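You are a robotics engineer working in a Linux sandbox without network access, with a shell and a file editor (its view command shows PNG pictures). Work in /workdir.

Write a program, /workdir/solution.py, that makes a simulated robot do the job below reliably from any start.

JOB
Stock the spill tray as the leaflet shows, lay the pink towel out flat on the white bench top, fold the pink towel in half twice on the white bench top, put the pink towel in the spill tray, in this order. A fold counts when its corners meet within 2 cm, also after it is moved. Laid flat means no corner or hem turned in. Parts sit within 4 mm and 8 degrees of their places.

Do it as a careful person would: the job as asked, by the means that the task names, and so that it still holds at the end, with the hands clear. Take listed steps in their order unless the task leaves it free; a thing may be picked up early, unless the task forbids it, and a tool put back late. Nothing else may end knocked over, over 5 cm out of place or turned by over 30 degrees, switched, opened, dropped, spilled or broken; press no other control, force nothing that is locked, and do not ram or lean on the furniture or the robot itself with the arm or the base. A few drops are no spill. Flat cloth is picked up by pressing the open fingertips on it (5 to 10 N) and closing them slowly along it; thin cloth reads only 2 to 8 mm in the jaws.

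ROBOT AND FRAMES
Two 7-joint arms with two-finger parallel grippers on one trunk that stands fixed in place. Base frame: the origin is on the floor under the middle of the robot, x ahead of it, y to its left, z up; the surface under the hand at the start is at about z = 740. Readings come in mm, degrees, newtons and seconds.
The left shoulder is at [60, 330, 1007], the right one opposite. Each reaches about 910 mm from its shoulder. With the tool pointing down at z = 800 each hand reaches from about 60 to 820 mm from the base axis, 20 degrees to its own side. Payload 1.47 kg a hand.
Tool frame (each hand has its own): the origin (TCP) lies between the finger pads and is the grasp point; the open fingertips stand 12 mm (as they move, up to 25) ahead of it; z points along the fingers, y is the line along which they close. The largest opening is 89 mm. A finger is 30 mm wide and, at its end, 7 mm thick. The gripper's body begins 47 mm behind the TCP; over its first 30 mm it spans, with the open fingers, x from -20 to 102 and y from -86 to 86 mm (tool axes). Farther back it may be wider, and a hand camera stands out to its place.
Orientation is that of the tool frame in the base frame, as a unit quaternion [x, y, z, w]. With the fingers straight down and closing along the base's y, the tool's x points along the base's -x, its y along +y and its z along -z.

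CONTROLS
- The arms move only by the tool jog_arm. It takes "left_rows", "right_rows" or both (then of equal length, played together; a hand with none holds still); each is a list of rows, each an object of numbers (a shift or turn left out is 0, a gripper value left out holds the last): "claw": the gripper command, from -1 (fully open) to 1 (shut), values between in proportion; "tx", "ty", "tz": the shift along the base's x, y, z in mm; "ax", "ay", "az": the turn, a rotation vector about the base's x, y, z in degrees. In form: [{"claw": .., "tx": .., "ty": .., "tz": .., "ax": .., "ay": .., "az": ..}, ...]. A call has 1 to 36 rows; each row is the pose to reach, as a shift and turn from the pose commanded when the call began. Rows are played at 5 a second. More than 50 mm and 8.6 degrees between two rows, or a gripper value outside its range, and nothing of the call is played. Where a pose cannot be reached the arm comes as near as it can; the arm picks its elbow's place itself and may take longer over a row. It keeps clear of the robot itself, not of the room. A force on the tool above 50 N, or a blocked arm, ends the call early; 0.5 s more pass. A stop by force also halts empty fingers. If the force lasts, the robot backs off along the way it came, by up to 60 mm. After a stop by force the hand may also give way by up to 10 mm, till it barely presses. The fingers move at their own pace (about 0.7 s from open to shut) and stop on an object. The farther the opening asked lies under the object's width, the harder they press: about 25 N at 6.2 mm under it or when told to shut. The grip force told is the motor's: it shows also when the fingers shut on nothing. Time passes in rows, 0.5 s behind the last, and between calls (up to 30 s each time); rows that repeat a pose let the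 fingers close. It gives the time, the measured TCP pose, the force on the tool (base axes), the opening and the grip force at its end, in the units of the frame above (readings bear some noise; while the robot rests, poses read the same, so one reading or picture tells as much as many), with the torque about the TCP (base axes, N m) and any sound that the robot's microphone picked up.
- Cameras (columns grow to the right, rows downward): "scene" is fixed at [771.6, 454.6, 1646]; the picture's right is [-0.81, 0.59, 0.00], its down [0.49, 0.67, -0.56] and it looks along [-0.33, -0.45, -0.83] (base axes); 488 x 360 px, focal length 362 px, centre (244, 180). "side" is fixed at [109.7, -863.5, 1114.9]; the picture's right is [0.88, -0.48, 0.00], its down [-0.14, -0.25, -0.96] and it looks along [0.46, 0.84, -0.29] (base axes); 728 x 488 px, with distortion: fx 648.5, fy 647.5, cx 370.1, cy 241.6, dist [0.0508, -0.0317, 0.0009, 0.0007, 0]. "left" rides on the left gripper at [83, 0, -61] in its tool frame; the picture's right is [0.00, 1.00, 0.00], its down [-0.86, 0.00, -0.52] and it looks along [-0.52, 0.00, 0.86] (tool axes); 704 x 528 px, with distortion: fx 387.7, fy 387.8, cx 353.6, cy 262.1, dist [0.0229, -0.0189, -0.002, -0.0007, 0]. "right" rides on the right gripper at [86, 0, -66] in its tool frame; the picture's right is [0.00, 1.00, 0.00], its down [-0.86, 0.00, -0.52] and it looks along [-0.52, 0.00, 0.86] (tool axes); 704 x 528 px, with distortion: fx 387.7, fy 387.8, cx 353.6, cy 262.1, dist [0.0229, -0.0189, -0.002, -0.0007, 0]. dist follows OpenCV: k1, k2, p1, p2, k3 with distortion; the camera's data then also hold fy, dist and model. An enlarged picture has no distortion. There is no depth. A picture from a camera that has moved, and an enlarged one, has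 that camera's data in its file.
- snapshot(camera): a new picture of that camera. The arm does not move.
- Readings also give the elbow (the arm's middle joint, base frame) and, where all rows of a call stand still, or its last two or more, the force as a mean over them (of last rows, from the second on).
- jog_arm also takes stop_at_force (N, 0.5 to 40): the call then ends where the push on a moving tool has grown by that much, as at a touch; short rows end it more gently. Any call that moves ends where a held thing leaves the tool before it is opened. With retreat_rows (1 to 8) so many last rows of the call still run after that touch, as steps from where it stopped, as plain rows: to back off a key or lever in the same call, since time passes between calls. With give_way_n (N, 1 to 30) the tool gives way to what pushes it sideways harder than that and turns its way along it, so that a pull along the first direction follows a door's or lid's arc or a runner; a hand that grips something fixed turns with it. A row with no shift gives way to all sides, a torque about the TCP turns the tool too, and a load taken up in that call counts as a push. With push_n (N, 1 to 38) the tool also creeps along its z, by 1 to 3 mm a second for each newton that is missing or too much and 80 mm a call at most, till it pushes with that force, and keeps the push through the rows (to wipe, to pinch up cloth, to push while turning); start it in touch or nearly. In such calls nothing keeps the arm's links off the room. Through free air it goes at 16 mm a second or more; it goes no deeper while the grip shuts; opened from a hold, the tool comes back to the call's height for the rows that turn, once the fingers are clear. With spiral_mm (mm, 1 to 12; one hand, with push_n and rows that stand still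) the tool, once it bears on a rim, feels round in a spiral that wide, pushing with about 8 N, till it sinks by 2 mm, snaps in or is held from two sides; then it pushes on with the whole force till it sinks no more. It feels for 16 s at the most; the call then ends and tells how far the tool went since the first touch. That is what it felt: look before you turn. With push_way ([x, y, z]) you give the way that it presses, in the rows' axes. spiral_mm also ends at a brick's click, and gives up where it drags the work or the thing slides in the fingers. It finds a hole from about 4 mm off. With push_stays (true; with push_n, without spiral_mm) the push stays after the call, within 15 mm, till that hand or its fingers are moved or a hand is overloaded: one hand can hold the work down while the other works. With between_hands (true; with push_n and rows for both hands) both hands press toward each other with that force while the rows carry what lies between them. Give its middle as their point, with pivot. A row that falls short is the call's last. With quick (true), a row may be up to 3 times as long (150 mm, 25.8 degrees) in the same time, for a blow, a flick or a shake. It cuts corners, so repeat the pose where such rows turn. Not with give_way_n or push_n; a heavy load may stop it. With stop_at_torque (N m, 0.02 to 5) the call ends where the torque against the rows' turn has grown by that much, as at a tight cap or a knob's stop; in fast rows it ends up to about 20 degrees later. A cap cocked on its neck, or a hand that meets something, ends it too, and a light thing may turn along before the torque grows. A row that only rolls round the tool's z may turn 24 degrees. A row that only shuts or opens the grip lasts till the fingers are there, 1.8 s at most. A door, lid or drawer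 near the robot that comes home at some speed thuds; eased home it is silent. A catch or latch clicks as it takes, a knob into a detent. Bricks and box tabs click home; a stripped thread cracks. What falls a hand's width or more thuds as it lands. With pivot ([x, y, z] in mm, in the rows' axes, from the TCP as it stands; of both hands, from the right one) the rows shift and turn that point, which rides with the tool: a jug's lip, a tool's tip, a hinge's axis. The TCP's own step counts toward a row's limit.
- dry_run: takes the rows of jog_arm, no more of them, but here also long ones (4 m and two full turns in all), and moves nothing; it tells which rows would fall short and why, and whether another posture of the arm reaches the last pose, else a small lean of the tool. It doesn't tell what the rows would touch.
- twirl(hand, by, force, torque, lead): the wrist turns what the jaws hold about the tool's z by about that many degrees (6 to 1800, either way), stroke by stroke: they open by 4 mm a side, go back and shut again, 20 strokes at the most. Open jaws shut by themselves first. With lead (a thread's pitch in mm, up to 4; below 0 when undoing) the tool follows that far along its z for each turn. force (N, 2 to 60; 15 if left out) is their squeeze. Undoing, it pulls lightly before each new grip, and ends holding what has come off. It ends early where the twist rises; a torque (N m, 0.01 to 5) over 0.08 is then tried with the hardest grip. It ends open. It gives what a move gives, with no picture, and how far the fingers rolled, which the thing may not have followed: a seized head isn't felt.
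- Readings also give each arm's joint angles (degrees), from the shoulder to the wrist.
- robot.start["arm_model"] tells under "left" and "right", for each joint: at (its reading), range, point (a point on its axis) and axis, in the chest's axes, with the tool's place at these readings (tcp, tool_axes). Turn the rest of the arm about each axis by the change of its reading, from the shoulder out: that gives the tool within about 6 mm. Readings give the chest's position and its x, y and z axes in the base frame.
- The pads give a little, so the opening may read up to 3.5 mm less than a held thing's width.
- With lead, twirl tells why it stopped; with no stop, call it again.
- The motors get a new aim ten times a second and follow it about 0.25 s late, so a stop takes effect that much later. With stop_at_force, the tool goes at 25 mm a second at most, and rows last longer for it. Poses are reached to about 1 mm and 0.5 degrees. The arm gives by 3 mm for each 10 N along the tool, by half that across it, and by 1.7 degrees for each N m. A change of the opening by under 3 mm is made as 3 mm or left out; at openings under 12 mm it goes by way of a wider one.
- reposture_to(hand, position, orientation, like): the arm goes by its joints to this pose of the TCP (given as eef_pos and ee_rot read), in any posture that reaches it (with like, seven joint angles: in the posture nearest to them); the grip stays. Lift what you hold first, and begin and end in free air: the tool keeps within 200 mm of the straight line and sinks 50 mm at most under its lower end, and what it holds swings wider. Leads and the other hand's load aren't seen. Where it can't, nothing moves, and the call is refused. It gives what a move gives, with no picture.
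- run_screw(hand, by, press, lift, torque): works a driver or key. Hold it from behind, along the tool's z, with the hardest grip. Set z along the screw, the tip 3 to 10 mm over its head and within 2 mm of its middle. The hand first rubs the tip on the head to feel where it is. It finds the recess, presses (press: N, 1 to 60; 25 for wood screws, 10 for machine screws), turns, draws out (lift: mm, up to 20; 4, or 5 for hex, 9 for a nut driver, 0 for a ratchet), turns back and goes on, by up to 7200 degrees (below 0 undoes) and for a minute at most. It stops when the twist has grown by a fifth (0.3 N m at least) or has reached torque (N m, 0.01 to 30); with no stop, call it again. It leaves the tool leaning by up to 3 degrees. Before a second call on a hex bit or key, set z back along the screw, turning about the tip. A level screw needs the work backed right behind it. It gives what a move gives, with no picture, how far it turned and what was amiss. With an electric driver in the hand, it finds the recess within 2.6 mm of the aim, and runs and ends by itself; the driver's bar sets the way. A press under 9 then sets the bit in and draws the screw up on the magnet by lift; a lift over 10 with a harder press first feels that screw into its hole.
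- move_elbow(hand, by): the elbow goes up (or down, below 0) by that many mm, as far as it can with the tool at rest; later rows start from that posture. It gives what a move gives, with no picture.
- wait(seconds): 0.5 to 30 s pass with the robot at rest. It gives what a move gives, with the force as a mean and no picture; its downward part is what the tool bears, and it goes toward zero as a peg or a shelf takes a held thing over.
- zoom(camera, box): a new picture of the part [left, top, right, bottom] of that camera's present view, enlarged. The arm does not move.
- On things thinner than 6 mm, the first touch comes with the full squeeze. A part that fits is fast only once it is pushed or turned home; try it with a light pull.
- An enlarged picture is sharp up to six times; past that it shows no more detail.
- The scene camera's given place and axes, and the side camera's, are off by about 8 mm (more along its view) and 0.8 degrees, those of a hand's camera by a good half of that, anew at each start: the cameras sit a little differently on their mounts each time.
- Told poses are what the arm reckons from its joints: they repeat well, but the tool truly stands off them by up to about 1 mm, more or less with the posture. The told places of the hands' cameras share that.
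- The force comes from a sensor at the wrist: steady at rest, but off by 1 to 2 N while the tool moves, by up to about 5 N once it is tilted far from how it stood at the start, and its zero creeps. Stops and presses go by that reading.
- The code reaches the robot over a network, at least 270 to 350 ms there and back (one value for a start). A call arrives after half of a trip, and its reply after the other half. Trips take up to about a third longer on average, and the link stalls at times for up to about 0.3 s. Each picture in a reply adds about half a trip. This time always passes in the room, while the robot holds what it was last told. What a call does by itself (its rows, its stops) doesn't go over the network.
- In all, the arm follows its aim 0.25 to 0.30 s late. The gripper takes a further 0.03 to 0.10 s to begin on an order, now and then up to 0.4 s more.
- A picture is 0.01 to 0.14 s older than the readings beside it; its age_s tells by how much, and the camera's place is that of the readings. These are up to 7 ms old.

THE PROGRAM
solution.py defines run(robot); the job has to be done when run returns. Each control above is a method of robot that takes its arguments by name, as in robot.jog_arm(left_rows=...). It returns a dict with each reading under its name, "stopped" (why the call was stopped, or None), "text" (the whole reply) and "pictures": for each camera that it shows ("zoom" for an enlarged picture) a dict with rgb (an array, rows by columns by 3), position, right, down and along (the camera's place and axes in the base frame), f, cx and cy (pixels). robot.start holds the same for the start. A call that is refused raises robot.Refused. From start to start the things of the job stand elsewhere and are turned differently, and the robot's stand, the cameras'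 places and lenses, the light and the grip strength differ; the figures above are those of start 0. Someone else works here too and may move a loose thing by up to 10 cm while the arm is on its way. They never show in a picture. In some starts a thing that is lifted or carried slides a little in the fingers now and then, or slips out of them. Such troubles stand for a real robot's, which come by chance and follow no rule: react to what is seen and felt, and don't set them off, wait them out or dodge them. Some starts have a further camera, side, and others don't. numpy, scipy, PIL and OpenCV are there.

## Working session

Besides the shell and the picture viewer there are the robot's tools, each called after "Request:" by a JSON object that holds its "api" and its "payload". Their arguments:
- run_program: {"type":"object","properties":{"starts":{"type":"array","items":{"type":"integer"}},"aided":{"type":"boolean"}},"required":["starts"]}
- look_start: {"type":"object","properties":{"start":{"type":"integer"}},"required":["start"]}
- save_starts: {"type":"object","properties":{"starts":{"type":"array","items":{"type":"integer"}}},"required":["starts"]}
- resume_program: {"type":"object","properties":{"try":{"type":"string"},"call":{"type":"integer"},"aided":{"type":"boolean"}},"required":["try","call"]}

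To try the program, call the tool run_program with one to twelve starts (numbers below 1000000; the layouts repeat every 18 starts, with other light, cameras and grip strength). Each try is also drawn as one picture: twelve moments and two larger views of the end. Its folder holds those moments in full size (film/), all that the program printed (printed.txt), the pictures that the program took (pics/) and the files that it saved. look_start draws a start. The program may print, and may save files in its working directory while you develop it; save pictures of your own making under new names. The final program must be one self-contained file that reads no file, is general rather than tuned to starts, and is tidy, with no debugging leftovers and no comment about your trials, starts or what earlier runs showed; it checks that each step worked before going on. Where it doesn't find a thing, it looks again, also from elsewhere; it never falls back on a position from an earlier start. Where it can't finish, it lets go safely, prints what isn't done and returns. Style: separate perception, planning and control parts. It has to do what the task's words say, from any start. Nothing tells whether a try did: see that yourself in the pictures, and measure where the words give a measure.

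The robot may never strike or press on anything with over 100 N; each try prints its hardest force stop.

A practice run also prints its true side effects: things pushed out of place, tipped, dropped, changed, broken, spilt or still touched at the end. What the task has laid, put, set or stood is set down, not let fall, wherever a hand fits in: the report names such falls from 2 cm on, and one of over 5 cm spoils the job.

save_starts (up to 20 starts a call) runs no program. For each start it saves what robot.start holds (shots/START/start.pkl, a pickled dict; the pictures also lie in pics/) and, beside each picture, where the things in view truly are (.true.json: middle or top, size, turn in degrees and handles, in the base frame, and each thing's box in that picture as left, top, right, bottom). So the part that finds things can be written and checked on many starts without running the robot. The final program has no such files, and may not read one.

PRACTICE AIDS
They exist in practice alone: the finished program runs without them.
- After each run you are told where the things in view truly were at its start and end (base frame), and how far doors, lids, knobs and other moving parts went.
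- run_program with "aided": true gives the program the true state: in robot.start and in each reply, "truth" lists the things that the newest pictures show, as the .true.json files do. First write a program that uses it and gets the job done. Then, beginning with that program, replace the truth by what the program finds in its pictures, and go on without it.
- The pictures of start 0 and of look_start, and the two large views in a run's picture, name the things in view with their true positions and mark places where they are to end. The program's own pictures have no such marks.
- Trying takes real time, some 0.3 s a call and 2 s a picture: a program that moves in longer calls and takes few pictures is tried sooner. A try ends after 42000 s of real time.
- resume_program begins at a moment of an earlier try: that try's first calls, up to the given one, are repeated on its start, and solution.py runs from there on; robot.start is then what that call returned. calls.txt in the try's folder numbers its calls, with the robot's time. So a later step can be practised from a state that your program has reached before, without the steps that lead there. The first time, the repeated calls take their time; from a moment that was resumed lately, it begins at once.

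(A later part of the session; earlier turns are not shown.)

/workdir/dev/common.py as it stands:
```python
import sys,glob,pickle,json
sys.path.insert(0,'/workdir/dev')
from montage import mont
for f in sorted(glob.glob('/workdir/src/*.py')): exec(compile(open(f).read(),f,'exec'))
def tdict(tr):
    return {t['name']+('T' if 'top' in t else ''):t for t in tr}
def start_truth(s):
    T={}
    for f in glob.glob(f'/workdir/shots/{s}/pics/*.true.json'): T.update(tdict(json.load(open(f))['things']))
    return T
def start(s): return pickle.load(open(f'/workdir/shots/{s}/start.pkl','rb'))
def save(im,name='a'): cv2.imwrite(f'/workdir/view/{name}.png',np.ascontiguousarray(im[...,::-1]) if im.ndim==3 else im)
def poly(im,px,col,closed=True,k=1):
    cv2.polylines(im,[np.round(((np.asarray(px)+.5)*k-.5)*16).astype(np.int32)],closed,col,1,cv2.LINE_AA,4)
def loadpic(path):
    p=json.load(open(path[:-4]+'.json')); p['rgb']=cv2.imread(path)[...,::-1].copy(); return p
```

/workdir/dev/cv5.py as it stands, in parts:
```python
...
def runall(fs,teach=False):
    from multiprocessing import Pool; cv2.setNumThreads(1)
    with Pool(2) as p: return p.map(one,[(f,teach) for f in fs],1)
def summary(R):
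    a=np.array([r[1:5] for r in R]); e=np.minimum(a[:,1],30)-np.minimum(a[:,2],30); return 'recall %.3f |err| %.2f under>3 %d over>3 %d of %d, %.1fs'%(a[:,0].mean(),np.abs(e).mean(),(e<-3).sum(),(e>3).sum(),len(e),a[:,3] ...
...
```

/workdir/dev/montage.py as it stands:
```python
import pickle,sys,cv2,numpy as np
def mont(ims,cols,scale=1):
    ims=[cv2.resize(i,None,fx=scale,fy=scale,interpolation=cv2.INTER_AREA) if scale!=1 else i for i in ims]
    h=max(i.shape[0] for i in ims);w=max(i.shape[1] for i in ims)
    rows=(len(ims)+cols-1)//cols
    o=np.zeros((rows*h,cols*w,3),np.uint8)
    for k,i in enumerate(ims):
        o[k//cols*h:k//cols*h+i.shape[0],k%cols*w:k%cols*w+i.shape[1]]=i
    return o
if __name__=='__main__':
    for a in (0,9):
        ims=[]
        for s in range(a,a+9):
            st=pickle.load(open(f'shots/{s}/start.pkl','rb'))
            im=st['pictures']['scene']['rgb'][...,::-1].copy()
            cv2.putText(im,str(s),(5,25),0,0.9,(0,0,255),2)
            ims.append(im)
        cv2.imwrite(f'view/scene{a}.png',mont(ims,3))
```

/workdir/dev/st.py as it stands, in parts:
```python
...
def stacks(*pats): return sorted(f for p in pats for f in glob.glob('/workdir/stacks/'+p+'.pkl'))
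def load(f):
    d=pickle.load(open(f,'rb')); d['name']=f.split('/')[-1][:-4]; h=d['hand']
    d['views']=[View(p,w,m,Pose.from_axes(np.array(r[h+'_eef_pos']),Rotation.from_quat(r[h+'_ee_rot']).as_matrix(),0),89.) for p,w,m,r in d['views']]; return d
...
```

```bash
cd /workdir && export OMP_NUM_THREADS=1 OPENBLAS_NUM_THREADS=1; cat > dev/bq.py <<'E'
exec(open('/workdir/dev/common.py').read())
H=sorted((x for k in(0,1) for x in pickle.load(open('/tmp/hid%d.pkl'%k,'rb'))),key=lambda x:x[0])
for n,c,s,t in H:
    if n[:3]=='132': print(n.ljust(22),'true %.0f'%pdist(t[:,:2]).max(),(t[:,:2]-t[0,:2]).round().astype(int).tolist(),np.round(s).astype(int).tolist())
E
python3 dev/bq.py; cat dev/pairs.py | head -30
```

```text
132_101_01_bench       true 14 [[0, 0], [4, -2], [5, -5], [-9, -5]] [40, 35, 26, 15]
132_101_02_tray        true 20 [[0, 0], [5, -4], [2, -7], [-15, -3]] [41, 39, 27, 23]
132_101_03_bench       true 17 [[0, 0], [-1, 3], [1, 3], [-16, -2]] [41, 40, 31, 13]
132_101_04_bench       true 14 [[0, 0], [1, 3], [1, 1], [-12, -3]] [45, 36, 34, 19]
132_101_05_tray        true 22 [[0, 0], [2, -1], [-5, 1], [-20, 1]] [38, 37, 32, 17]
132_101_06_bench       true 13 [[0, 0], [2, -7], [1, -2], [-7, 2]] [45, 32, 21, 15]
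132_74_01_bench        true 11 [[0, 0], [5, 1], [4, 2], [-6, 3]] [42, 33, 21, 15]
132_74_02_tray         true 18 [[0, 0], [7, -5], [2, -4], [-11, -3]] [45, 43, 37, 26]
132_84_01_bench        true 14 [[0, 0], [2, -2], [3, 3], [-10, -2]] [43, 40, 30, 17]
132_84_02_tray         true 23 [[0, 0], [12, -6], [4, 2], [-9, 3]] [47, 32, 25, 22]
132_84_03_bench        true 18 [[0, 0], [3, 1], [-7, 6], [-15, 0]] [44, 38, 36, 19]
132_84_04_tray         true 20 [[0, 0], [15, -6], [9, -2], [-4, -1]] [44, 36, 28, 18]
132_84_05_bench        true 35 [[0, 0], [0, 0], [2, -6], [-33, -9]] [42, 41, 33, 19]
132_85_01_bench        true 13 [[0, 0], [2, 1], [3, -5], [-10, -2]] [41, 39, 25, 23]
132_85_02_tray         true 21 [[0, 0], [13, -6], [8, -11], [-7, -2]] [46, 44, 37, 29]
132_85_03_bench        true 17 [[0, 0], [6, 0], [6, 5], [-9, -4]] [39, 37, 25, 14]
132_85_04_bench        true 10 [[0, 0], [4, 0], [3, 1], [-6, -1]] [45, 39, 20, 16]
132_85_05_tray         true 16 [[0, 0], [2, 1], [-1, 1], [-13, 3]] [47, 39, 34, 14]
132_87_01_bench        true 12 [[0, 0], [9, -1], [10, 7], [12, 0]] [41, 27, 14, 11]
132_87_02_bench        true 15 [[0, 0], [5, -1], [7, 2], [-8, 1]] [41, 40, 21, 9]
132_87_03_bench        true 13 [[0, 0], [0, -6], [0, -8], [-12, -2]] [46, 36, 25, 23]
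132_87_04_tray         true 18 [[0, 0], [-2, -4], [-2, -3], [-16, 7]] [48, 46, 30, 23]
132_87_05_bench        true 15 [[0, 0], [1, 2], [3, 1], [-12, 2]] [40, 36, 32, 18]
132_87_06_tray         true 21 [[0, 0], [15, -4], [18, -9], [-2, -1]] [51, 41, 34, 25]
132_88_01_bench        true 13 [[0, 0], [1, 0], [-3, 0], [-12, 0]] [46, 35, 33, 16]
132_88_02_tray         true 17 [[0, 0], [12, -12], [7, -10], [-3, -8]] [42, 40, 33, 13]
132_88_03_bench        true 10 [[0, 0], [6, -2], [5, 5], [-1, 5]] [43, 27, 14, 13]
132_88_04_bench        true 8 [[0, 0], [0, -1], [0, 4], [-6, -1]] [41, 34, 31, 14]
132_88_05_tray         true 18 [[0, 0], [3, -7], [0, 4], [-11, 4]] [41, 31, 21, 19]
132_88_06_bench        true 11 [[0, 0], [7, 0], [6, 6], [-2, 6]] [41, 29, 16, 13]
132_89_01_bench        true 16 [[0, 0], [-2, 4], [1, 4], [-14, -2]] [38, 36, 26, 15]
132_89_02_tray         true 19 [[0, 0], [1, -2], [0, -1], [-18, 0]] [49, 37, 30, 12]
132_89_03_bench        true 17 [[0, 0], [0, 2], [1, 2], [-15, -4]] [40, 36, 28, 16]
132_89_04_tray         true 23 [[0, 0], [9, -1], [3, 3], [-14, 4]] [42, 26, 23, 14]
132_89_05_bench        true 16 [[0, 0], [3, -2], [-3, 1], [-13, 3]] [43, 37, 33, 17]
132_89_06_tray         true 25 [[0, 0], [3, -8], [-5, -6], [-20, 1]] [41, 39, 23, 17]
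132_94_01_bench        true 13 [[0, 0], [3, 6], [5, -1], [-8, -1]] [42, 37, 24, 11]
132_94_02_tray         true 20 [[0, 0], [15, 1], [11, -3], [-5, 0]] [47, 35, 34, 14]
132_94_03_bench        true 12 [[0, 0], [1, 1], [3, 0], [-9, -1]] [41, 34, 31, 13]
132_94_04_tray         true 27 [[0, 0], [24, -12], [19, -9], [4, -8]] [44, 39, 33, 15]
132_94_05_bench        true 10 [[0, 0], [3, 0], [10, 1], [7, 5]] [41, 33, 23, 10]
132_94_06_bench        true 20 [[0, 0], [-1, 1], [2, -2], [-18, -4]] [50, 40, 29, 23]
132_95_01_bench        true 10 [[0, 0], [0, 2], [3, 3], [-6, -1]] [47, 43, 31, 13]
132_95_02_bench        true 12 [[0, 0], [10, -7], [12, -1], [8, -3]] [42, 34, 33, 12]
132_95_03_bench        true 16 [[0, 0], [3, -2], [1, 1], [-13, -2]] [41, 37, 34, 13]
132_95_04_tray         true 21 [[0, 0], [7, -9], [1, -5], [-13, -4]] [48, 40, 37, 26]
132_96_01_bench        true 11 [[0, 0], [4, 4], [2, 2], [-7, 4]] [43, 35, 26, 15]
132_96_02_tray         true 13 [[0, 0], [13, 0], [10, 0], [4, 4]] [44, 36, 23, 12]
132_97_01_bench        true 14 [[0, 0], [6, -4], [5, 4], [-7, 2]] [41, 36, 20, 13]
132_97_02_bench        true 12 [[0, 0], [0, 1], [-5, -1], [-12, -3]] [45, 43, 35, 23]
132_97_03_tray         true 22 [[0, 0], [2, -5], [-11, -2], [-19, 2]] [46, 43, 41, 18]
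exec(open('/workdir/dev/common.py').read())
np.set_printoptions(precision=1,suppress=True,linewidth=170)
H=sorted((n,t) for k in(0,1) for n,c,s,t in pickle.load(open('/tmp/hid%d.pkl'%k,'rb')) if n[:3]=='132')
rows=[]
for (a,b),(c,t) in zip(H,H[1:]):
    if 'bench' in a and 'tray' in c: rows.append((132,b[1:3,0].max()-b[0,0],b[2,1]-b[0,1],b[3,0]-b[0,0],t[1:3,0].max()-t[0,0],t[2,1]-t[0,1],t[3,0]-t[0,0],1))
B=np.array([t[:,:2]-t[0,:2] for n,t in H if 'bench' in n]); print('132 bench',np.median(B,0).tolist(),B.std(0).round(1).tolist())
for f in sorted(glob.glob('/tmp/un_133_*.pkl')):
    L=pickle.load(open(f,'rb'))
    def loc(d): c=d['corners'][d['scores']>14]-d['spot']; c=np.c_[c[:,:2]@d['out'].T,c[:,2]]; return c[np.argsort(c[:,2]+.01*c[:,0])]
    for a,c in zip(L,L[1:]):
        if c['tray']:
            b,t=loc(a),loc(c)
            if b[0,2]<5 and len(t)>2: rows.append((133,b[1:-1,0].max(initial=-9)-b[0,0],b[-2,1]-b[0,1],b[-1,0]-b[0,0],t[1:-1,0].max()-t[0,0],t[-2,1]-t[0,1],t[-1,0]-t[0,0],len(t)==4))
R=np.array(sorted(rows,key=lambda r:r[1])); print(' '.join('%s%d>%d%s'%('*'*int(r[0]==132),round(r[1]),round(r[4]),'' if r[7] else 'h') for r in R))
for k in(132,133): print(k,R[R[:,0]==k].mean(0)[1:],R[R[:,0]==k].std(0)[1:])
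print(np.corrcoef(R[:,1:].T)[:3].round(2).tolist())
```

```bash
cd /workdir && export OMP_NUM_THREADS=1 OPENBLAS_NUM_THREADS=1; cat dev/un.py dev/un2.py; python3 dev/un2.py 133 | cut -c1-200
```

```text
"""un.py batch part: corners of every inspection of an unaided batch -> /tmp/un_<batch>_<start>.pkl"""
exec(open('/workdir/dev/common.py').read())
import os
def hand_pose(p):
    A=np.array([p['right'],p['down'],p['along']]).T; T=np.array([[0,1,0],[-.857,0,-.515],[-.515,0,.857]]).T
    ax=Rotation.from_matrix(A@T.T).as_matrix(); return Pose.from_axes(np.array(p['position'])-ax@CAMERA_IN_TOOL,ax,0)
def do(run):
    fs=sorted(glob.glob(run+'/pics/*.png'),key=lambda f:int(os.path.basename(f).split('_')[0])); fs=[f for f in fs if '/000_' not in f]
    cam=lambda f:f.split('_')[-1][:-4]
    by={c:[f for f in fs if cam(f)==c] for c in HANDS}; wh={c:white_of(loadpic(by[c][0])['rgb']) for c in HANDS}
    k=next(i for i,f in enumerate(fs) if cam(f)=='left'); cal=[View(loadpic(f),wh['right']) for f in fs[k-4:k]]
    tray=spot_tray(View(loadpic(fs[k-5]),wh['right'])); tray,m,sh=fit_tray(cal,tray,free_mount=True)
    M={'right':m,'left':fit_tray([View(loadpic(f),wh['left']) for f in by['left'][:2]],tray,place_doubt=0.0,free_mount=True)[1]}
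    w=World(tray,Place(np.array([850.,-150]),-90),378); w.stocked=list(KIT)
    def V(f,c=None,g=None): c=c or cam(f); p=loadpic(f); return View(p,wh[c],M[c],hand_pose(loadpic(g) if g else p),89.)
    zs=[i for i,f in enumerate(fs) if cam(f)=='zoom']; groups=[]
    num=lambda i:int(os.path.basename(fs[i]).split('_')[0])
    def aim(i):
        p=json.load(open(fs[i][:-4]+'.json')); p['rgb']=cv2.imread(fs[i]); v=View(p,wh['right']); return v.on_level(np.array(v.rgb.shape[1::-1])/2.,754.)
    for i in zs:
        if groups and num(i)-num(groups[-1][-1])<9 and norm(aim(i)-aim(groups[-1][-1]))<70: groups[-1].append(i)
        else: groups.append([i])
    out=[]
    for g in groups:
        pt=np.median([aim(i) for i in g],0); intray=outside_by(w.well,pt[:2])[0]<5; level=TRAY_FLOOR if intray else BENCH_Z; cloth=None
        for j in range(g[0]-3,g[0]-7,-1):
            if cam(fs[j]) not in HANDS: continue
            c=spot_cloth(V(fs[j]),4*TOWEL_LAYER,level)
            if c and c.is_whole and c.has_folds(2): cloth=c; break
        if cloth is None: print('no cloth',run,num(g[0])); continue
        cs=cloth.corners(); k=np.linalg.norm(cs-pt[:2],axis=1).argmin(); cs=np.roll(cs,1-k,0); way=unit(cs[0]+cs[1]-cs[2]-cs[3])
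        o=np.array([way,across(way)]); spot=at_height(cs[1],level); point=spot+at_height(-8*o.sum(0),2*TOWEL_LAYER)
        vs=[V(fs[i],cam(fs[i-1]),fs[i-1]) for i in g]
        maps=[EdgeMap(v,point,hidden_in_well(v,tray,w.stocked_solids()) if intray else finger_mask(v)) for v in vs]
        co,sc=CornerFinder(maps,spot,o).find(4)
        out.append(dict(n=num(g[0]),tray=intray,corners=co,scores=sc,out=o,spot=spot,outline=cloth.outline,cs=cs,place=(tray.xy,tray.yaw),files=[(fs[i],cam(fs[i-1])) for i in g],over=fs[j],M=M,wh=wh))
    pickle.dump(out,open('/tmp/un_%s.pkl'%run.split('/')[-1].replace('start',''),'wb'))
if __name__=='__main__':
    for run in sorted(glob.glob('/workdir/runs/'+sys.argv[1]+'_*'))[int(sys.argv[2])::2]: do(run)
exec(open('/workdir/dev/common.py').read())
for f in sorted(glob.glob('/tmp/un_%s_*.pkl'%sys.argv[1])):
    print(f)
    for d in pickle.load(open(f,'rb')):
        o=np.argsort(d['corners'][:,2]); c=d['corners'][o]; s=d['scores'][o]; loc=(c[:,:2]-d['spot'][:2])@d['out'].T
        T=Place(*d['place']); e=''
        if d['tray']: e='end %+d at %s'%(np.sign(d['out'][0]@heading(T.yaw)),((d['spot'][:2]-T.to_base(WELL_CENTRE))@d['out'].T).round().astype(int))
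        print(' %4d %s %d'%(d['n'],'T' if d['tray'] else 'B',len(d['files'])),' '.join('(%3d %3d %2d)%s'%(*l,z-d['spot'][2],' ' if k>LEAST_CORNER_SCORE else '?') for l,z,k in zip(loc,c[:,2],s)),'M %2.0f'%pdist(c[s>LEAST_CORNER_SCORE,:2]).max(initial=0),e)
/tmp/un_133_108.pkl
  546 B 7 (-16  -2  3)  (-14  -1 11)  ( -6   0 17)  ( -9   0 30)  M 10 
  591 T 7 (  3 -12  3)? (-12  -1  3)  (  7  -2 13)  (  3   0 24)  M 20 end -1 at [76 62]
  761 B 9 (-10  -2  3)  ( -2   0 19)  (-17  -9 20)  (-16  -5 28)  M 17 
  808 T 7 (-10   7  3)  (  4   6 15)  (-11   1 19)  (-11   3 26)  M 18 end -1 at [86 59]
  998 B 7 ( -8  -2  3)  ( -1   0 13)  (-11  -6 18)  (-12   0 28)  M 13 
 1043 T 7 (  3  10  3)  ( 10  -1  9)  (  3   5 13)  (-12   6 29)  M 23 end -1 at [89 54]
 1219 B 9 ( -8   0  3)  ( -3  -1 11)  ( -3   1 21)  (-12  -5 26)  M 11 
 1265 T 7 ( -1   3  3)  (  8  -1  6)  (  4   4 19)  (  0  -1 26)  M 11 end -1 at [79 57]
/tmp/un_133_109.pkl
  410 B 7 ( -8   0  3)  ( -5   5 10)  (  4   3 16)  ( -8   0 27)  M 14 
  457 T 7 (-15   4  3)  ( -3   6  8)  (  0   2 12)  (-16   1 26)  M 17 end -1 at [92 53]
  601 B 8 (-10  -2  3)  (  5   0 12)  (  6   2 20)? (  1  -1 24)  M 16 
  646 T 7 (  0   2  3)  (  1   4  7)  (  0   3 10)? (  0   4 15)  M  3 end -1 at [87 53]
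  832 B 9 ( -1  -5  3)  (  5  -5  8)? (  5   0 15)  ( -3  -5 24)  M 11 
  880 T 7 (-18   2  3)  (  0   4 12)  (-11   5 15)? ( -8   0 22)  M 19 end -1 at [88 56]
 1091 B 8 ( -4  -1  3)  ( -2   0  9)  (  4   2 19)  ( -7  -8 26)  M 16 
 1137 B 9 ( -2   2  3)  (  0   4 10)? (  5   5 15)  ( -6   0 26)  M 13 
 1184 B 8 (  0   5  3)  (  6   5 15)  ( -7   0 19)? ( -5   1 26)  M 12 
 1228 T 7 (-20   9  3)  ( -8   4  4)  (  0   3 12)  (-16   2 24)  M 21 end -1 at [94 52]
 1389 B 8 ( -3   0  3)  ( -3   9 10)  (  5   2 14)  (  2   0 21)  M 11 
 1433 T 7 ( -7   8  3)  ( -1   0  3)? (  1   4  6)  (  0   4 15)  M 10 end -1 at [81 47]
/tmp/un_133_110.pkl
  527 B 7 (-10   0  3)  ( -9   6 11)  (  0   0 18)  (-24  -1 23)  M 24 
  708 B 8 ( -6  -3  3)  ( -2  -2 11)  (  0   0 19)  ( -9  -5 23)  M 10 
  755 T 9 (  2   4  3)  (  3   0  9)  (  7  -1 18)  ( -4  -9 22)  M 15 end -1 at [83 60]
/tmp/un_133_111.pkl
  302 B 9 ( -6   0  3)  ( -1   2  8)  (  2   0 15)  (-10  -1 28)  M 12 
  351 T 8 (-11  10  3)  (  2   6  5)  (  6   5 12)  (-10   8 28)  M 19 end -1 at [87 55]
  507 B 9 (-20  -5  3)? ( -3   2 10)  ( -4  -4 15)? ( -2   0 22)  M  3 
  555 T 8 (  8   3  3)  (  4  -3  6)? ( 11   3  7)? (  8   5 11)  M  1 end -1 at [74 54]
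  726 B 9 ( -8  -3  3)  ( -6  -1  8)? (  3   0 13)  ( -2  -8 21)  M 14 
  773 T 8 ( -9   1  3)  (  4   2  5)? (  8   5 10)  (  1   1 20)  M 19 end -1 at [79 56]
 1080 B 9 ( -4   0  3)  ( -2   1 10)  (  0   0 18)  (-12   0 24)  M 12 
 1127 T 8 (  2   9  3)  (  6   7  8)  (  4   4 16)  ( -9   7 25)  M 17 end -1 at [89 55]
/tmp/un_133_112.pkl
  338 B 9 ( -7  -1  3)  (  0  -1 10)  (  0   0 16)  (-11  -2 27)  M 11 
  388 T 7 ( -6   3  3)  (  9  -1  5)  (  4   4 16)  (-12   6 26)  M 24 end +1 at [89 50]
  766 B 8 (-19  -2  3)  (  5   1 11)  (-15   4 11)  ( -9  -2 21)  M 24 
  963 B 9 (-10   2  3)  ( -6   1 10)  (  0   1 15)  ( -7  -1 24)  M 10 
 1011 T 6 (-10   6  3)  (  1  -1  3)  ( 12   0 11)  (  3  -1 23)  M 25 end +1 at [75 57]
 1198 B 8 (-12  -5  3)  (-10   0  9)? (  0   0 18)  (-12  -4 22)  M 14 
 1243 T 6 (-26   3  3)  (  6   7 11)  (-12   9 12)  (-10   8 23)  M 33 end +1 at [84 50]
 1378 B 9 (-21   0  3)  ( -2   1  7)  (-12  -7 10)? ( -4   0 23)  M 19 
 1575 B 8 (-15  -3  3)  (-15  -1 10)  ( -1   0 19)  (-18  -3 22)  M 18 
 1750 B 8 (-12  -3  3)  ( -6   0 10)  ( -1   0 19)  (-19 -18 24)  M 25 
 1970 B 9 ( -6   0  3)  ( -4  -7  3)? ( -2   1  9)  (  0   0 15)  M  8 
 2271 B 9 ( -9   0  3)  ( -2   0  7)  (  0   1 13)  ( -4  -2 27)  M  9 
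 2319 T 6 (  5  -5  3)  (-10   0  3)  (  8   0 13)  (  3  -1 27)  M 19 end +1 at [76 59]
 2560 B 9 ( -1   0  3)  (  3   1 10)  (-15   4 10)  ( -5  -2 20)  M 19 
 2781 B 9 ( -8  -1  3)  ( -6   1  9)  (  1   1 14)  (-10  -8 21)  M 15 
 2953 B 8 (  7   0  3)  (-40   6  3)  (-32   5  8)  (  1   0 16)  M 49 
 3072 B 9 ( -5   0  3)  ( -3   0 10)  (  0   1 17)  (-18   0 22)  M 18 
 3119 T 6 ( -9  10  3)  (  3   2  3)  (  8   4  8)  (-13   5 22)  M 21 end +1 at [90 52]
 3265 B 9 ( -2  -2  3)  ( -1   1  9)  (  1   0 16)  ( -8  -5 26)  M 12 
 3312 T 7 (  0   0  3)  ( -6   6  3)  (  6   3  7)  ( -8   1 27)  M 15 end +1 at [88 55]
/tmp/un_133_113.pkl
  357 B 8 (-15  -2  3)  ( -1   1 17)  (-12 -12 20)  (-12  -7 28)  M 18 
  406 T 9 (-17   1  3)  (  1   3 14)  (-16  -8 15)? ( -9  -4 25)  M 19 end -1 at [90 59]
  570 B 8 ( -5  -2  3)  (  0   0 10)  (  0   0 18)  (-17  -1 24)  M 16 
  617 T 9 (-14  11  3)  (  0   4  8)  (  0   6 14)  (-17   3 23)  M 18 end -1 at [95 54]
/tmp/un_133_114.pkl
  343 B 8 ( -2   0  5)  ( -1   2 12)  (  4   0 19)  (-22  -4 22)  M 27 
  625 B 9 ( -2  -6  3)  (  0  -1 11)? (  4  -1 16)  ( -7  -6 22)  M 13 
  672 T 8 (  1 -11  3)? (-15   4  3)  (  7   4 14)  (-10   2 23)  M 22 end +1 at [87 64]
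  887 B 9 ( -1   0  3)  (  0   3 10)  (  4  -1 17)  ( -7  -6 27)  M 12 
  934 T 8 (-11   7  3)  (  1   7  7)  (  3   3 15)  (-12   6 27)  M 17 end +1 at [88 58]
/tmp/un_133_115.pkl
  411 B 8 ( -8   1  3)  ( -3   1  8)? (  2   2 15)  ( -7  -5 22)  M 12 
  458 T 7 (-15   2  3)  (  1   3 11)  (-10   5 14)  ( -5   3 22)  M 17 end -1 at [85 56]
/tmp/un_133_116.pkl
/tmp/un_133_117.pkl
  378 B 7 ( -7  -1  3)  ( -4  -1  9)  (  2   0 15)  (-11  -1 25)  M 13 
  424 T 6 (-17  13  3)  ( -3   9  5)  (  4   5 11)  (-11   6 25)  M 23 end -1 at [91 53]
  570 B 8 ( -4  -2  3)  (  2  -1 15)  ( -9 -13 19)? (-10 -10 24)  M 15 
  617 T 6 (-15   8  3)  (  1   4  5)  (  3   4 12)  (-13   4 24)  M 19 end -1 at [90 51]
  744 B 8 ( -5  -5  3)  ( -5  -2 11)? (  2  -2 14)  (-12  -6 21)  M 15 
  791 T 6 (  0   5  3)  (  4   0  8)  (  4   4 14)  (-16   6 21)  M 21 end -1 at [91 56]
 1001 B 8 ( -6  -7  3)  ( -5  10  9)  (  2   0 15)  ( -7  -4 21)  M 17 
 1045 T 6 (-12  10  3)  (  5   0 14)  (  0  -9 19)? (  1   0 25)  M 20 end -1 at [80 49]
 1176 B 8 ( -5   0  3)  ( -1   2 11)  (  0  -2 14)  (-22  -1 28)  M 23 
 1348 B 8 ( -3  -2  3)  ( -5   2  8)  (  1   0 18)  ( -9  -6 24)  M 12 
 1394 T 6 (-14   9  3)  ( -2   7  7)  (  5   4 16)  ( -5   2 21)  M 19 end -1 at [87 54]
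 1553 B 8 (-11  -3  3)  ( -3  -6  8)  ( -4   0 16)  ( -6  -2 29)  M  9 
 1599 T 6 (  5 -10  3)  ( -6  -3  3)  (  9  -1 14)  (  3  -1 26)  M 15 end -1 at [78 61]
/tmp/un_133_118.pkl
  411 B 7 (-11   0  3)  (  2   1 15)  (-12   2 17)? (-10   0 25)  M 14 
  455 T 9 (-20   6  3)  (  1   2 10)  (-12   4 15)? ( -9   6 22)  M 22 end -1 at [96 51]
  625 B 9 ( -5  -2  3)  (  1  -7  8)  (  3   1 16)  ( -7  -5 26)  M 13 
  674 T 9 (-15  11  3)  (  1  -2  6)  ( -1   7 15)  (-17   5 26)  M 22 end -1 at [97 53]
  896 B 8 (-17   0  3)  (  2   3 12)  ( -2  -1 15)  (  2   1 21)  M 19 
  943 T 9 ( -1   1  3)? (-18   3  3)  (  2   5  9)  ( -2   3 16)  M 21 end -1 at [88 51]
 1116 B 7 (  0   0  3)  (-13   1  6)  (  6   1  9)  (  4   1 20)  M 19 
 1294 B 8 (-14   1  3)  (  8   3  9)  (-18   6 10)  ( -9 -11 21)  M 26 
 1480 B 7 ( -9  -3  3)  (  6   0 13)  ( -2 -10 15)  (  0  -7 23)  M 16 
 1525 T 9 (-21   0  3)  (  2   1  5)  ( -6  -6 11)  ( -2  -4 20)  M 23 end -1 at [84 53]
 1743 B 8 ( -3   1  3)  (  0   0  9)? (  3   0 14)  ( -8   0 25)  M 11 
 1789 T 9 (-29  13  3)  ( -1   5  5)  (  2   0 11)  (-12   1 23)  M 34 end -1 at [88 52]
 1941 B 7 ( -3  -3  3)? (  2   3 10)  (  5   3 18)  (  0   0 23)  M  6 
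 1987 T 9 (-18   3  3)  (  0   4  8)  (-15   6 10)? ( -4   5 20)  M 19 end -1 at [90 53]
 2215 B 8 ( -8  -3  3)  (  4   0 14)  ( -2  -2 20)  ( -4   0 28)  M 14 
 2261 T 9 (-19   1  3)  (  0   2 10)  (-12   5 11)? ( -5   7 20)  M 21 end -1 at [89 49]
 2423 B 8 ( -1  -4  3)  ( -8   0 11)? (  3   2 14)  ( -5  -1 22)  M  9 
 2470 T 9 (-10   3  3)  (  4  -9  7)  (  1   3 13)  ( -8   5 23)  M 21 end -1 at [92 52]
 2659 B 7 (  3  -1  3)? (  7   2 11)  ( -8  -5 14)? ( -4  -2 21)  M 13 
 2705 T 9 ( -1  -2  3)  (  0   3  7)  (-11   3 12)? ( -8   5 19)  M 11 end -1 at [90 53]
/tmp/un_133_119.pkl
  345 B 8 ( -8   0  3)  ( -3   1  9)  (  1   1 17)  (-22   0 24)  M 25 
  547 B 8 ( -6  -3  3)  ( -5   3 10)  (  1   0 14)  ( -3  -6 22)  M 10 
  595 T 8 ( -8   4  3)  (  1   3  6)  (  3   3 13)? ( -4  -4 19)  M 11 end +1 at [87 56]
  794 B 8 ( -3  -3  3)  ( -3   0 11)  (  0  -1 19)  ( -7  -5 24)  M  8 
  841 T 8 (-16   3  3)? ( -6   0  3)  (  0   7 14)  ( -1   0 21)  M 11 end +1 at [84 53]
 1021 B 8 ( -9  -5  3)  ( -1 -14 16)? (  1   0 17)  ( -1 -10 26)  M 12 
 1068 T 8 ( -7   3  3)  (  1   5 12)  (  0  -2 18)  (  2   5 26)? M  9 end +1 at [84 54]
 1347 B 8 ( -6  -1  3)  (  0   0 10)  (  0   0 17)  ( -7  -3 25)  M  9 
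 1393 T 8 (-18   7  3)  ( -5   7  5)  (  1   3 10)  ( -6   0 24)  M 20 end +1 at [88 47]
 1539 B 7 ( -7  -3  3)  ( -7   0 11)  ( -2   0 22)  (-27  -2 25)  M 26 
 1693 B 8 (-16  -7  3)  (-15 -15 11)? (  3   0 16)  ( -8  -8 21)  M 21 
 1738 T 8 (  3   1  3)  (-15  -7  6)? (-13  -5  9)? (-11  -3 12)  M 16 end +1 at [88 48]
 1859 B 8 ( -3  -1  3)  (  0  -1  9)  (  1   0 17)  ( -6  -1 25)  M  8 
 1905 T 8 ( -9   8  3)  ( -2   6  4)  (  0   6 13)  ( -4   6 26)  M 10 end +1 at [83 49]
```

```bash
cd /workdir && export OMP_NUM_THREADS=1 OPENBLAS_NUM_THREADS=1; ls -la /tmp/hid*.pkl src/f_corners.py /tmp/un_133_108.pkl; grep -l "hid%d" dev/*.py; cat dev/cv5.py | head -60
```

```text
-rw-r--r-- 1 agent agent 27229 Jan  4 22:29 /tmp/hid0.pkl
-rw-r--r-- 1 agent agent 27559 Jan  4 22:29 /tmp/hid1.pkl
-rw-r--r-- 1 agent agent 49763 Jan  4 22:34 /tmp/un_133_108.pkl
-rw-r--r-- 1 agent agent 12223 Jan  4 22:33 src/f_corners.py
dev/bq.py
dev/fl.py
dev/pairs.py
dev/simrub.py
exec(open('/workdir/dev/st.py').read())
import time,os
P=dict(only=None)
def finder(d):
    way=d['way']; side=across(way)*np.sign(d['out']@across(way)); tray=d['kind'].startswith('tray'); z0=740+4*tray; mid=at_height(d['xy']-8*(way+side),z0+12)
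    if tray: t=d['things']['spill tray']; w=World(Place(np.array(t['centre'][:2]),t['yaw']),stocked=list(KIT))
    vs=[v for v in d['views'] if P['only'] is None or P['only'](wrap(bearing(v.position-mid)-bearing(way+side)),np.degrees(np.arcsin(unit(v.position-mid)[2])))]
    return CornerFinder([EdgeMap(v,mid,hidden_in_well(v,w.tray,w.stocked_solids()) if tray else covered_by(v,[])) for v in vs],at_height(d['xy'],z0),np.array([way,side]))
def truth(d): return d['true'][np.linalg.norm(d['true'][:,:2]-d['xy'],axis=1)<(100 if d['kind']=='strip' else 999)]
def spread(c): c=np.array(c)[:,:2]; return np.linalg.norm(c[:,None]-c,axis=2).max()
def score(F): return sum(CORNER_WEIGHTS[k]*F[k] for k in F)
def one(a):
    f,teach=a; d=load(f); t=time.time(); T=truth(d); s=finder(d)
    E=np.linalg.norm((s.points[:,None]-T)*[1,1,.8],axis=2); rounds=[]; found=[]; left=list(range(len(T)))
    while teach and left:
        F=s.evidence(found); good=E[:,left].min(1)<2.8
        if not good.any(): break
        rounds.append(({k:np.float32(v) for k,v in F.items()},good)); i=int(np.argmax(np.where(good,score(F),-99))); left.pop(E[i,left].argmin()); found.append(i)
        if not left: rounds.append(({k:np.float32(v) for k,v in s.evidence(found).items()},good&False))
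    C,S=s.find(len(T)+1); txt=''
    for c,v in zip(C,S):
        e=np.linalg.norm(d['true']-c,axis=1); h=np.linalg.norm((d['true']-c)[:,:2],axis=1)
        txt+=' %s%.0f'%('ABCD'[e.argmin()] if e.min()<4 else 'abcd'[h.argmin()] if h.min()<4 else '_',v)
    C=C[:-1]; rec=max(np.mean(np.clip(1.6-np.linalg.norm((C[list(q)]-T)*[1,1,.5],axis=1)/4,0,1)) for q in itertools.permutations(range(len(T))))
    return d['name'][4:]+' v%d'%len(s.maps)+txt+' M %.0f/%.0f'%(spread(C),spread(T))+' nocand '*int((E.min(0)>2.8).any())+''.join('ABCD'[k] for k in np.flatnonzero(E.min(0)>2.8)),rec,spread(C),spread(T),time.time()-t,rounds,S
def runall(fs,teach=False):
    from multiprocessing import Pool; cv2.setNumThreads(1)
    with Pool(2) as p: return p.map(one,[(f,teach) for f in fs],1)
def summary(R):
    a=np.array([r[1:5] for r in R]); e=np.minimum(a[:,1],30)-np.minimum(a[:,2],30); return 'recall %.3f |err| %.2f under>3 %d over>3 %d of %d, %.1fs'%(a[:,0].mean(),np.abs(e).mean(),(e<-3).sum(),(e>3).sum(),len(e),a[:,3].mean())
def train(rounds,reg=0.003):
    """softmax over the candidates and a 'none' option, whose score is the last weight"""
    from scipy.optimize import minimize; from scipy.special import logsumexp,softmax
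    keys=list(rounds[0][0]); n=len(keys); X=[(np.block([[np.array([F[k] for k in keys]).T,np.zeros((len(g),1))],[np.zeros((1,n)),np.ones((1,1))]]),np.r_[g,not g.any()]) for F,g in rounds]
    def f(w):
        L=reg*w[:n]@w[:n]; G=2*reg*np.r_[w[:n],0]
        for x,g in X: v=x@w; L+=logsumexp(v)-logsumexp(v[g]); G=G+softmax(v)@x-softmax(v[g])@x[g]
        return L,G
    r=minimize(f,np.r_[[CORNER_WEIGHTS[k] for k in keys],15],jac=True,method='L-BFGS-B',options=dict(maxiter=80)); return dict(zip(keys+['none'],map(float,r.x.round(2)))),r.fun/len(X),np.mean([g[np.argmax(x@r.x)] for x,g in X])
if sys.argv[0].endswith('cv5.py'):
    fs=stacks(*[a for a in sys.argv[2:] if '=' not in a])
    for var in [a for a in sys.argv[2:] if '=' in a] or ['']:
        P.update(eval('dict(%s)'%var)); R=runall(fs,sys.argv[1]=='train'); print(var,summary(R),flush=True)
        if sys.argv[1]=='train':
            rounds=[x for r in R for x in r[5]]; print(len(rounds),train(rounds)); print('\n'.join(r[0] for r in R if 'tray' in r[0] and r[6][:-1].min()<12)); pickle.dump(rounds,open('/workdir/stacks/rounds5','wb'))
        else:
            print('\n'.join(r[0] for r in R if r[1]<0.85)); print('least true',np.sort([r[6][:-1].min() for r in R if r[1]>=0.85])[:14],'extra',np.sort([r[6][-1] for r in R])[-10:])
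```

```bash
cd /workdir && export OMP_NUM_THREADS=1 OPENBLAS_NUM_THREADS=1; cat > dev/thr.py <<'E'
exec(open('/workdir/dev/cv5.py').read())
fs=stacks('129_*tray*','132_*tray*'); print(len(fs)); R=runall(fs); print(summary(R))
for r in sorted(R,key=lambda r:r[6][:4].min())[:40]: print(r[0])
print('extra',np.sort([r[6][-1] for r in R])[-14:].round(1))
E
time python3 dev/thr.py
```

```text
63
recall 0.960 |err| 0.66 under>3 1 over>3 1 of 63, 1.5s
73_10_tray2 v8 D42 A29 B18 _8 b8 M 10/11
79_10_tray2 v8 D47 B39 C17 _10 _8 M 54/25
73_15_tray2 v8 D38 a23 B12 A11 d11 M 31/31
79_05_tray2 v7 B53 D48 _13 b12 d12 M 37/187 nocand A
73_09_tray v8 C50 A31 D29 B14 d12 M 23/24
73_19_tray v8 C48 D45 A29 b14 _10 M 29/29
79_09_tray v7 D45 B41 C31 A14 c13 M 33/33
79_04_tray v7 B54 D49 B14 d14 _11 M 34/187 nocand A
88_02_tray v6 A47 D43 B36 d14 C12 M 18/17
89_06_tray v8 A47 C42 D25 B15 _13 M 25/25
81_05_tray2 v6 C55 D42 B34 A15 c12 M 16/16
83_10_tray2 v7 B48 D43 C37 _15 _13 M 21/21
94_02_tray v7 D50 C38 B37 A15 _15 M 21/20
80_13_tray2 v6 B42 C30 D25 A15 _11 M 12/12
80_17_tray v6 B46 D31 A30 C16 _13 M 27/27
96_02_tray v7 D46 B40 C25 A16 a13 M 14/13
75_20_tray2 v8 D51 A47 C37 B16 _10 M 16/15
94_04_tray v7 A48 B46 D35 C16 c12 M 27/27
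89_02_tray v8 C51 A40 D33 B16 _10 M 19/19
72_14_tray v8 C49 B45 D28 A17 b11 M 32/31
81_04_tray v7 C53 B38 D31 A17 _11 M 31/30
85_05_tray v9 D50 A43 C38 B18 b9 M 17/16
84_04_tray v9 B47 D39 A34 C18 _8 M 21/20
73_20_tray2 v8 D47 C43 A30 B20 d10 M 22/21
73_14_tray v8 D50 C46 A28 B20 _14 M 44/43
72_10_tray2 v8 D43 B41 A33 C20 A13 M 23/22
88_05_tray v6 C43 B34 A26 D21 d12 M 19/18
80_18_tray2 v6 C48 A41 D26 B21 _13 M 20/18
101_05_tray v9 C41 A37 D26 B21 _9 M 23/22
72_15_tray2 v8 A53 C39 B36 D22 b11 M 38/37
81_10_tray2 v6 C49 D46 A42 _22 _14 M 22/25
80_12_tray v6 B51 D39 C31 A23 a12 M 14/13
72_05_tray2 v8 A50 B40 C29 D23 b12 M 31/31
80_08_tray2 v6 B53 D42 A40 C23 c14 M 22/22
97_03_tray v7 D49 A48 C46 B23 c13 M 22/22
73_05_tray2 v8 D44 A42 B30 C24 c10 M 22/22
89_04_tray v8 B45 C27 D25 A24 b12 M 23/23
80_07_tray v6 D46 A45 C32 B24 _14 M 25/24
75_10_tray2 v8 C52 B47 D44 A24 _11 M 12/13
87_04_tray v9 A53 C46 D32 B25 _10 M 19/18
extra [12.8 12.9 13.  13.1 13.2 13.2 13.3 13.5 13.8 13.8 13.9 13.9 14.5 14.9]
real	0m49.795s
user	1m33.553s
sys	0m3.162s
```

```bash
cd /workdir && grep -c "no room to rub" runs/1[23]*/log.txt 2>/dev/null | grep -v ":0" | head; grep -c "no rub" runs/1[23]*/log.txt 2>/dev/null | grep -v ":0" | head -20; cat dev/st.py dev/common.py; sed -n 1,40p dev/fp.py; sed -n 60,178p src/h_plan.py; grep -n "TRAY_\|WELL_" src/b_things.py | head
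```

```text
runs/129_start75/log.txt:2
runs/129_start72/log.txt:2
runs/129_start79/log.txt:2
exec(open('/workdir/dev/common.py').read())
np.set_printoptions(precision=1,suppress=True,linewidth=170)
def stacks(*pats): return sorted(f for p in pats for f in glob.glob('/workdir/stacks/'+p+'.pkl'))
def load(f):
    d=pickle.load(open(f,'rb')); d['name']=f.split('/')[-1][:-4]; h=d['hand']
    d['views']=[View(p,w,m,Pose.from_axes(np.array(r[h+'_eef_pos']),Rotation.from_quat(r[h+'_ee_rot']).as_matrix(),0),89.) for p,w,m,r in d['views']]; return d
def marked(v,pts,size=330,more=(),crop=0.7,centre=None):
    im=v.rgb[...,::-1].copy(); h,w=im.shape[:2]; c=v.project(np.mean(pts,0) if centre is None else centre); r=50*crop/v.pixel_size(pts[0]); k=size/(2*r)
    M=np.array([[-k,0,size/2+k*c[0]],[0,-k,size/2+k*c[1]]]); im=cv2.warpAffine(im,M,(size,size),flags=cv2.INTER_AREA)
    for j,p in enumerate(v.project(pts)@M[:,:2].T+M[:,2]):
        p=tuple(int(x) for x in p); cv2.circle(im,p,2,(255,0,0),-1); cv2.putText(im,str(j+1),(p[0]+5,p[1]),0,0.45,(255,0,0),1)
    for p in more: cv2.circle(im,tuple(int(x) for x in v.project(p)@M[:,:2].T+M[:,2]),6,(0,255,0),1)
    return im
if __name__=='__main__' and len(sys.argv)>1 and sys.argv[0].endswith('st.py'):
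    ims=[]
    for f in stacks(*sys.argv[1:]):
        d=load(f); print(d['name'],d['views'][0].rgb.shape,(d['true']-d['true'][0]).tolist()); ims+=[marked(v,d['true'],400) for v in d['views']]
    cv2.imwrite('/workdir/view/a.png',mont(ims,5))
import sys,glob,pickle,json
sys.path.insert(0,'/workdir/dev')
from montage import mont
for f in sorted(glob.glob('/workdir/src/*.py')): exec(compile(open(f).read(),f,'exec'))
def tdict(tr):
    return {t['name']+('T' if 'top' in t else ''):t for t in tr}
def start_truth(s):
    T={}
    for f in glob.glob(f'/workdir/shots/{s}/pics/*.true.json'): T.update(tdict(json.load(open(f))['things']))
    return T
def start(s): return pickle.load(open(f'/workdir/shots/{s}/start.pkl','rb'))
def save(im,name='a'): cv2.imwrite(f'/workdir/view/{name}.png',np.ascontiguousarray(im[...,::-1]) if im.ndim==3 else im)
def poly(im,px,col,closed=True,k=1):
    cv2.polylines(im,[np.round(((np.asarray(px)+.5)*k-.5)*16).astype(np.int32)],closed,col,1,cv2.LINE_AA,4)
def loadpic(path):
    p=json.load(open(path[:-4]+'.json')); p['rgb']=cv2.imread(path)[...,::-1].copy(); return p
"""fold plans on synthetic towels in every layout"""
exec(open('/workdir/dev/common.py').read())
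import re
S={}
for f in glob.glob('/workdir/runs/07[03]_*/log.txt')+glob.glob('/workdir/runs/048_*/log.txt'):
    m=re.search(r'^STATE (.*)',open(f).read(),re.M)
    if m: S[int(f.split('start')[1].split('/')[0])%18]=eval(m[1])
def world_of(s): return World(Place(np.array(s[0][:2]),s[0][2]),Place(np.array(s[1][:2]),s[1][2]),s[2],None,{},list(KIT))
def fake(size,centre,ang=0):
    c=rectangle(size); pts=np.vstack([np.linspace(a,b,int(norm(b-a)/2),endpoint=False) for a,b in zip(c,np.roll(c,-1,0))])
    return Cloth(pts@turn2(ang).T+centre,np.ones(len(pts),bool),None)
if __name__=='__main__':
  for k in sorted(S):
    room=Room(world_of(S[k])); fx=room.world.front_x; out=[]
    for y in range(110,330,20):
      ok=[0,0,0]
      for ang in (-3,0,3):
        x=632+17-138
        a=folding(room,fake((276,376),(x,y),ang),FOLDS[0]); x2=FOLDS[0].meeting-69
        b=folding(room,fake((138,376),(x2,y),ang),FOLDS[1])
        c=into_tray(room,fake((138,190),(x2,FOLDS[1].meeting-95),ang),np.array([0,-1.]))
        ok=[o+(p is not None) for o,p in zip(ok,(a,b,c))]
      out.append('%d%d%d'%tuple(ok))
    print('%2d'%k,int(fx),round(room.folding_y),*out)
  print('          ',*range(110,330,20))
class Obstacles:
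    def __init__(self, solids):
        self.faces = [np.unique(ConvexHull(solid).equations.round(4), axis=0) for solid in solids]

    def gap(self, points):
        """The least distance from these points to any obstacle, or a little less."""
        points = np.reshape(points, (-1, 3))
        return min((float((points @ f[:, :3].T + f[:, 3]).max(1).min()) for f in self.faces), default=np.inf)


class Relief:
    """How high a point has to be, over each spot of the bench, to keep a margin from all that stands there."""

    def __init__(self, solids, margin=18.0):
        self.grid = LevelMap((-200, -1100), (1300, 1100), margin / 3)
        self.tops = np.full(self.grid.points.shape[:2], BENCH_Z + margin)
        disc = cv2.getStructuringElement(cv2.MORPH_ELLIPSE, (7, 7))
        for solid in solids:
            near = cv2.dilate(self.grid.fill(hull_of(solid[:, :2])).astype(np.uint8), disc) > 0
            faces = ConvexHull(solid).equations
            faces = faces[faces[:, 2] > 0.1]
            tops = ((margin - faces[:, 3] - self.grid.points[near] @ faces[:, :2].T) / faces[:, 2]).min(1)
            self.tops[near] = np.maximum(self.tops[near], tops)

    def lift(self, points):
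        """How far these points have to rise, all together, to be clear."""
        cells = np.clip(np.round(self.grid.to_cells(points)).astype(int), 0, np.array(self.tops.shape[::-1]) - 1)
        return float((self.tops[cells[..., 1], cells[..., 0]] - points[..., 2]).max())


def block(xs, ys, zs, spacing=15.0):
    axes = [np.linspace(low, high, int(np.ceil(abs(high - low) / spacing)) + 1) for low, high in (xs, ys, zs)]
    return np.stack(np.meshgrid(*axes), -1).reshape(-1, 3)


def hand_points(opening):
    """Points that fill a hand, in its tool frame."""
    half = opening / 2
    parts = [block((-20, 20), (-half - 42, half + 42), (-77, -47)), block((60, 104), (-24, 24), (-85, -47)),
             block((-65, 65), (-65, 65), (-300, -90), 33.0)]
    for side in (-1, 1):
        parts.append(block((-15, 15), (side * half, side * (half + 11)), (-20, fingertip_lead(opening))))
        parts.append(block((-15, 15), (side * half, side * (half + 26)), (-47, -25)))
    return np.vstack(parts)


def in_reach(hand, pose):
    fingers = pose.axes[:, 2]
    to_shoulder = SHOULDER[hand] - (pose.pos - WRIST_BEHIND_TCP * fingers)
    along = to_shoulder @ fingers
    span = np.hypot(along, norm(to_shoulder - along * fingers) - WRIST_OFFSET)
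    return ARM_SPAN[0] < span < ARM_SPAN[1]


def middle_yaw(hand, xy):
    """The yaw at which the wrist has the most play."""
    return bearing(np.asarray(xy)[:2] - SHOULDER[hand][:2]) + SIDE[hand] * 172.0


def wound(hand, xy, yaw):
    """This yaw as the wrist would count it at that place."""
    return middle_yaw(hand, xy) + wrap(yaw - middle_yaw(hand, xy))


def can_take(hand, pose):
    """Whether the pose is in reach, with the wrist neither wound to its stop nor against the trunk."""
    wrist = pose.to_base([0, 0, -WRIST_BEHIND_TCP])
    return (in_reach(hand, pose) and abs(pose.yaw - middle_yaw(hand, pose.pos)) < 152.0
            and (wrist[0] > TRUNK_FRONT or wrist[2] > TRUNK_TOP))


def route(hand, start, goal, world, opening, load=None, but=()):
    """Waypoints from one pose to another: up, across at the lowest clear height, and down.

    A load is kept high enough to slide in the fingers, over the bench, and round tall things if that is not far.
    """
    relief = Relief(world.solids(but))
    shares = np.linspace(0, 1, 41)
    turned = [start.toward(goal, share).axes for share in shares]
    offsets = np.array([hand_points(opening) @ axes.T for axes in turned])
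    if load is not None:
        offsets = np.hstack([offsets, [load @ axes.T - ROOM_TO_SLIDE * UP for axes in turned]])
    way = (goal.pos - start.pos)[:2]
    best = (np.inf, None)
    for aside in (0,) if load is None else (0, 50, -50, 100, -100, 160, -160, 220, -220):
        via = start.toward(goal, 0.5).shifted(aside * across(unit(way)))
        track = np.array([np.interp(shares, [0, 0.5, 1], [start.pos[k], via.pos[k], goal.pos[k]]) for k in (0, 1)]).T
        z = relief.lift(offsets + at_height(track, 0.0)[:, None])
        cost = 5 * z + np.hypot(norm(way), 2 * aside)
        if cost < best[0] and (aside == 0 or in_reach(hand, via.at_z(z)) and via.pos[0] > world.front_x + 50):
            best = (cost, [pose.at_z(max(z, pose.pos[2])) for pose in (start, via, goal)])
    return [drawn_in(hand, pose) for pose in best[1]] + [goal]


def drawn_in(hand, pose):
    """The pose, moved level toward the shoulder until the arm reaches it."""
    way = unit((SHOULDER[hand] - pose.pos)[:2])
    for shift in np.arange(0.0, 400.0, 5.0):
        if in_reach(hand, pose.shifted(shift * way)):
            return pose.shifted(shift * way)
    return pose


def viewing(hand, point, height, yaw, aside=0.0, slant=17.0):
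    """A pose whose camera is that high over the point and has it in the clear part of its picture."""
    forward = heading(yaw)
    eye = np.asarray(point)[:2] - height * np.tan(np.radians(slant)) * forward + aside * across(forward)
    pos = at_height(eye + CAMERA_IN_TOOL[0] * forward, point[2] + height + CAMERA_IN_TOOL[2])
    return drawn_in(hand, Pose(pos, wound(hand, pos, yaw)))


def aiming(hand, pos, point, twist=0.0, slant=17.0):
    """A pose at pos that leans toward a far point, to have it in the clear part of its picture."""
    way = np.asarray(point) - pos
    lean = max(np.degrees(np.arctan2(norm(way[:2]) + 60.0, 60.0 - way[2])) - slant, 0.0)
    return drawn_in(hand, Pose(np.array(pos, float), wound(hand, pos, bearing(way) + twist), lean * unit(way[:2])))


# ======================================================================================
64:TRAY_SIZE = (250.0, 270.0)
65:TRAY_TOP = BENCH_Z + 32.0
66:TRAY_FLOOR = BENCH_Z + 4.0
69:WELL_CENTRE = (0.0, -34.5)
70:WELL_SIZE = (240.0, 191.0)
121:    return tray.to_base(prism(rectangle(np.add(TRAY_SIZE, 2 * grow)), BENCH_Z, TRAY_TOP))
126:    width, depth = TRAY_SIZE
127:    rack = depth / 2 - WELL_CENTRE[1] - WELL_SIZE[1] / 2
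130:    return [tray.to_base(prism(side, BENCH_Z, TRAY_TOP)) for side in sides]
```

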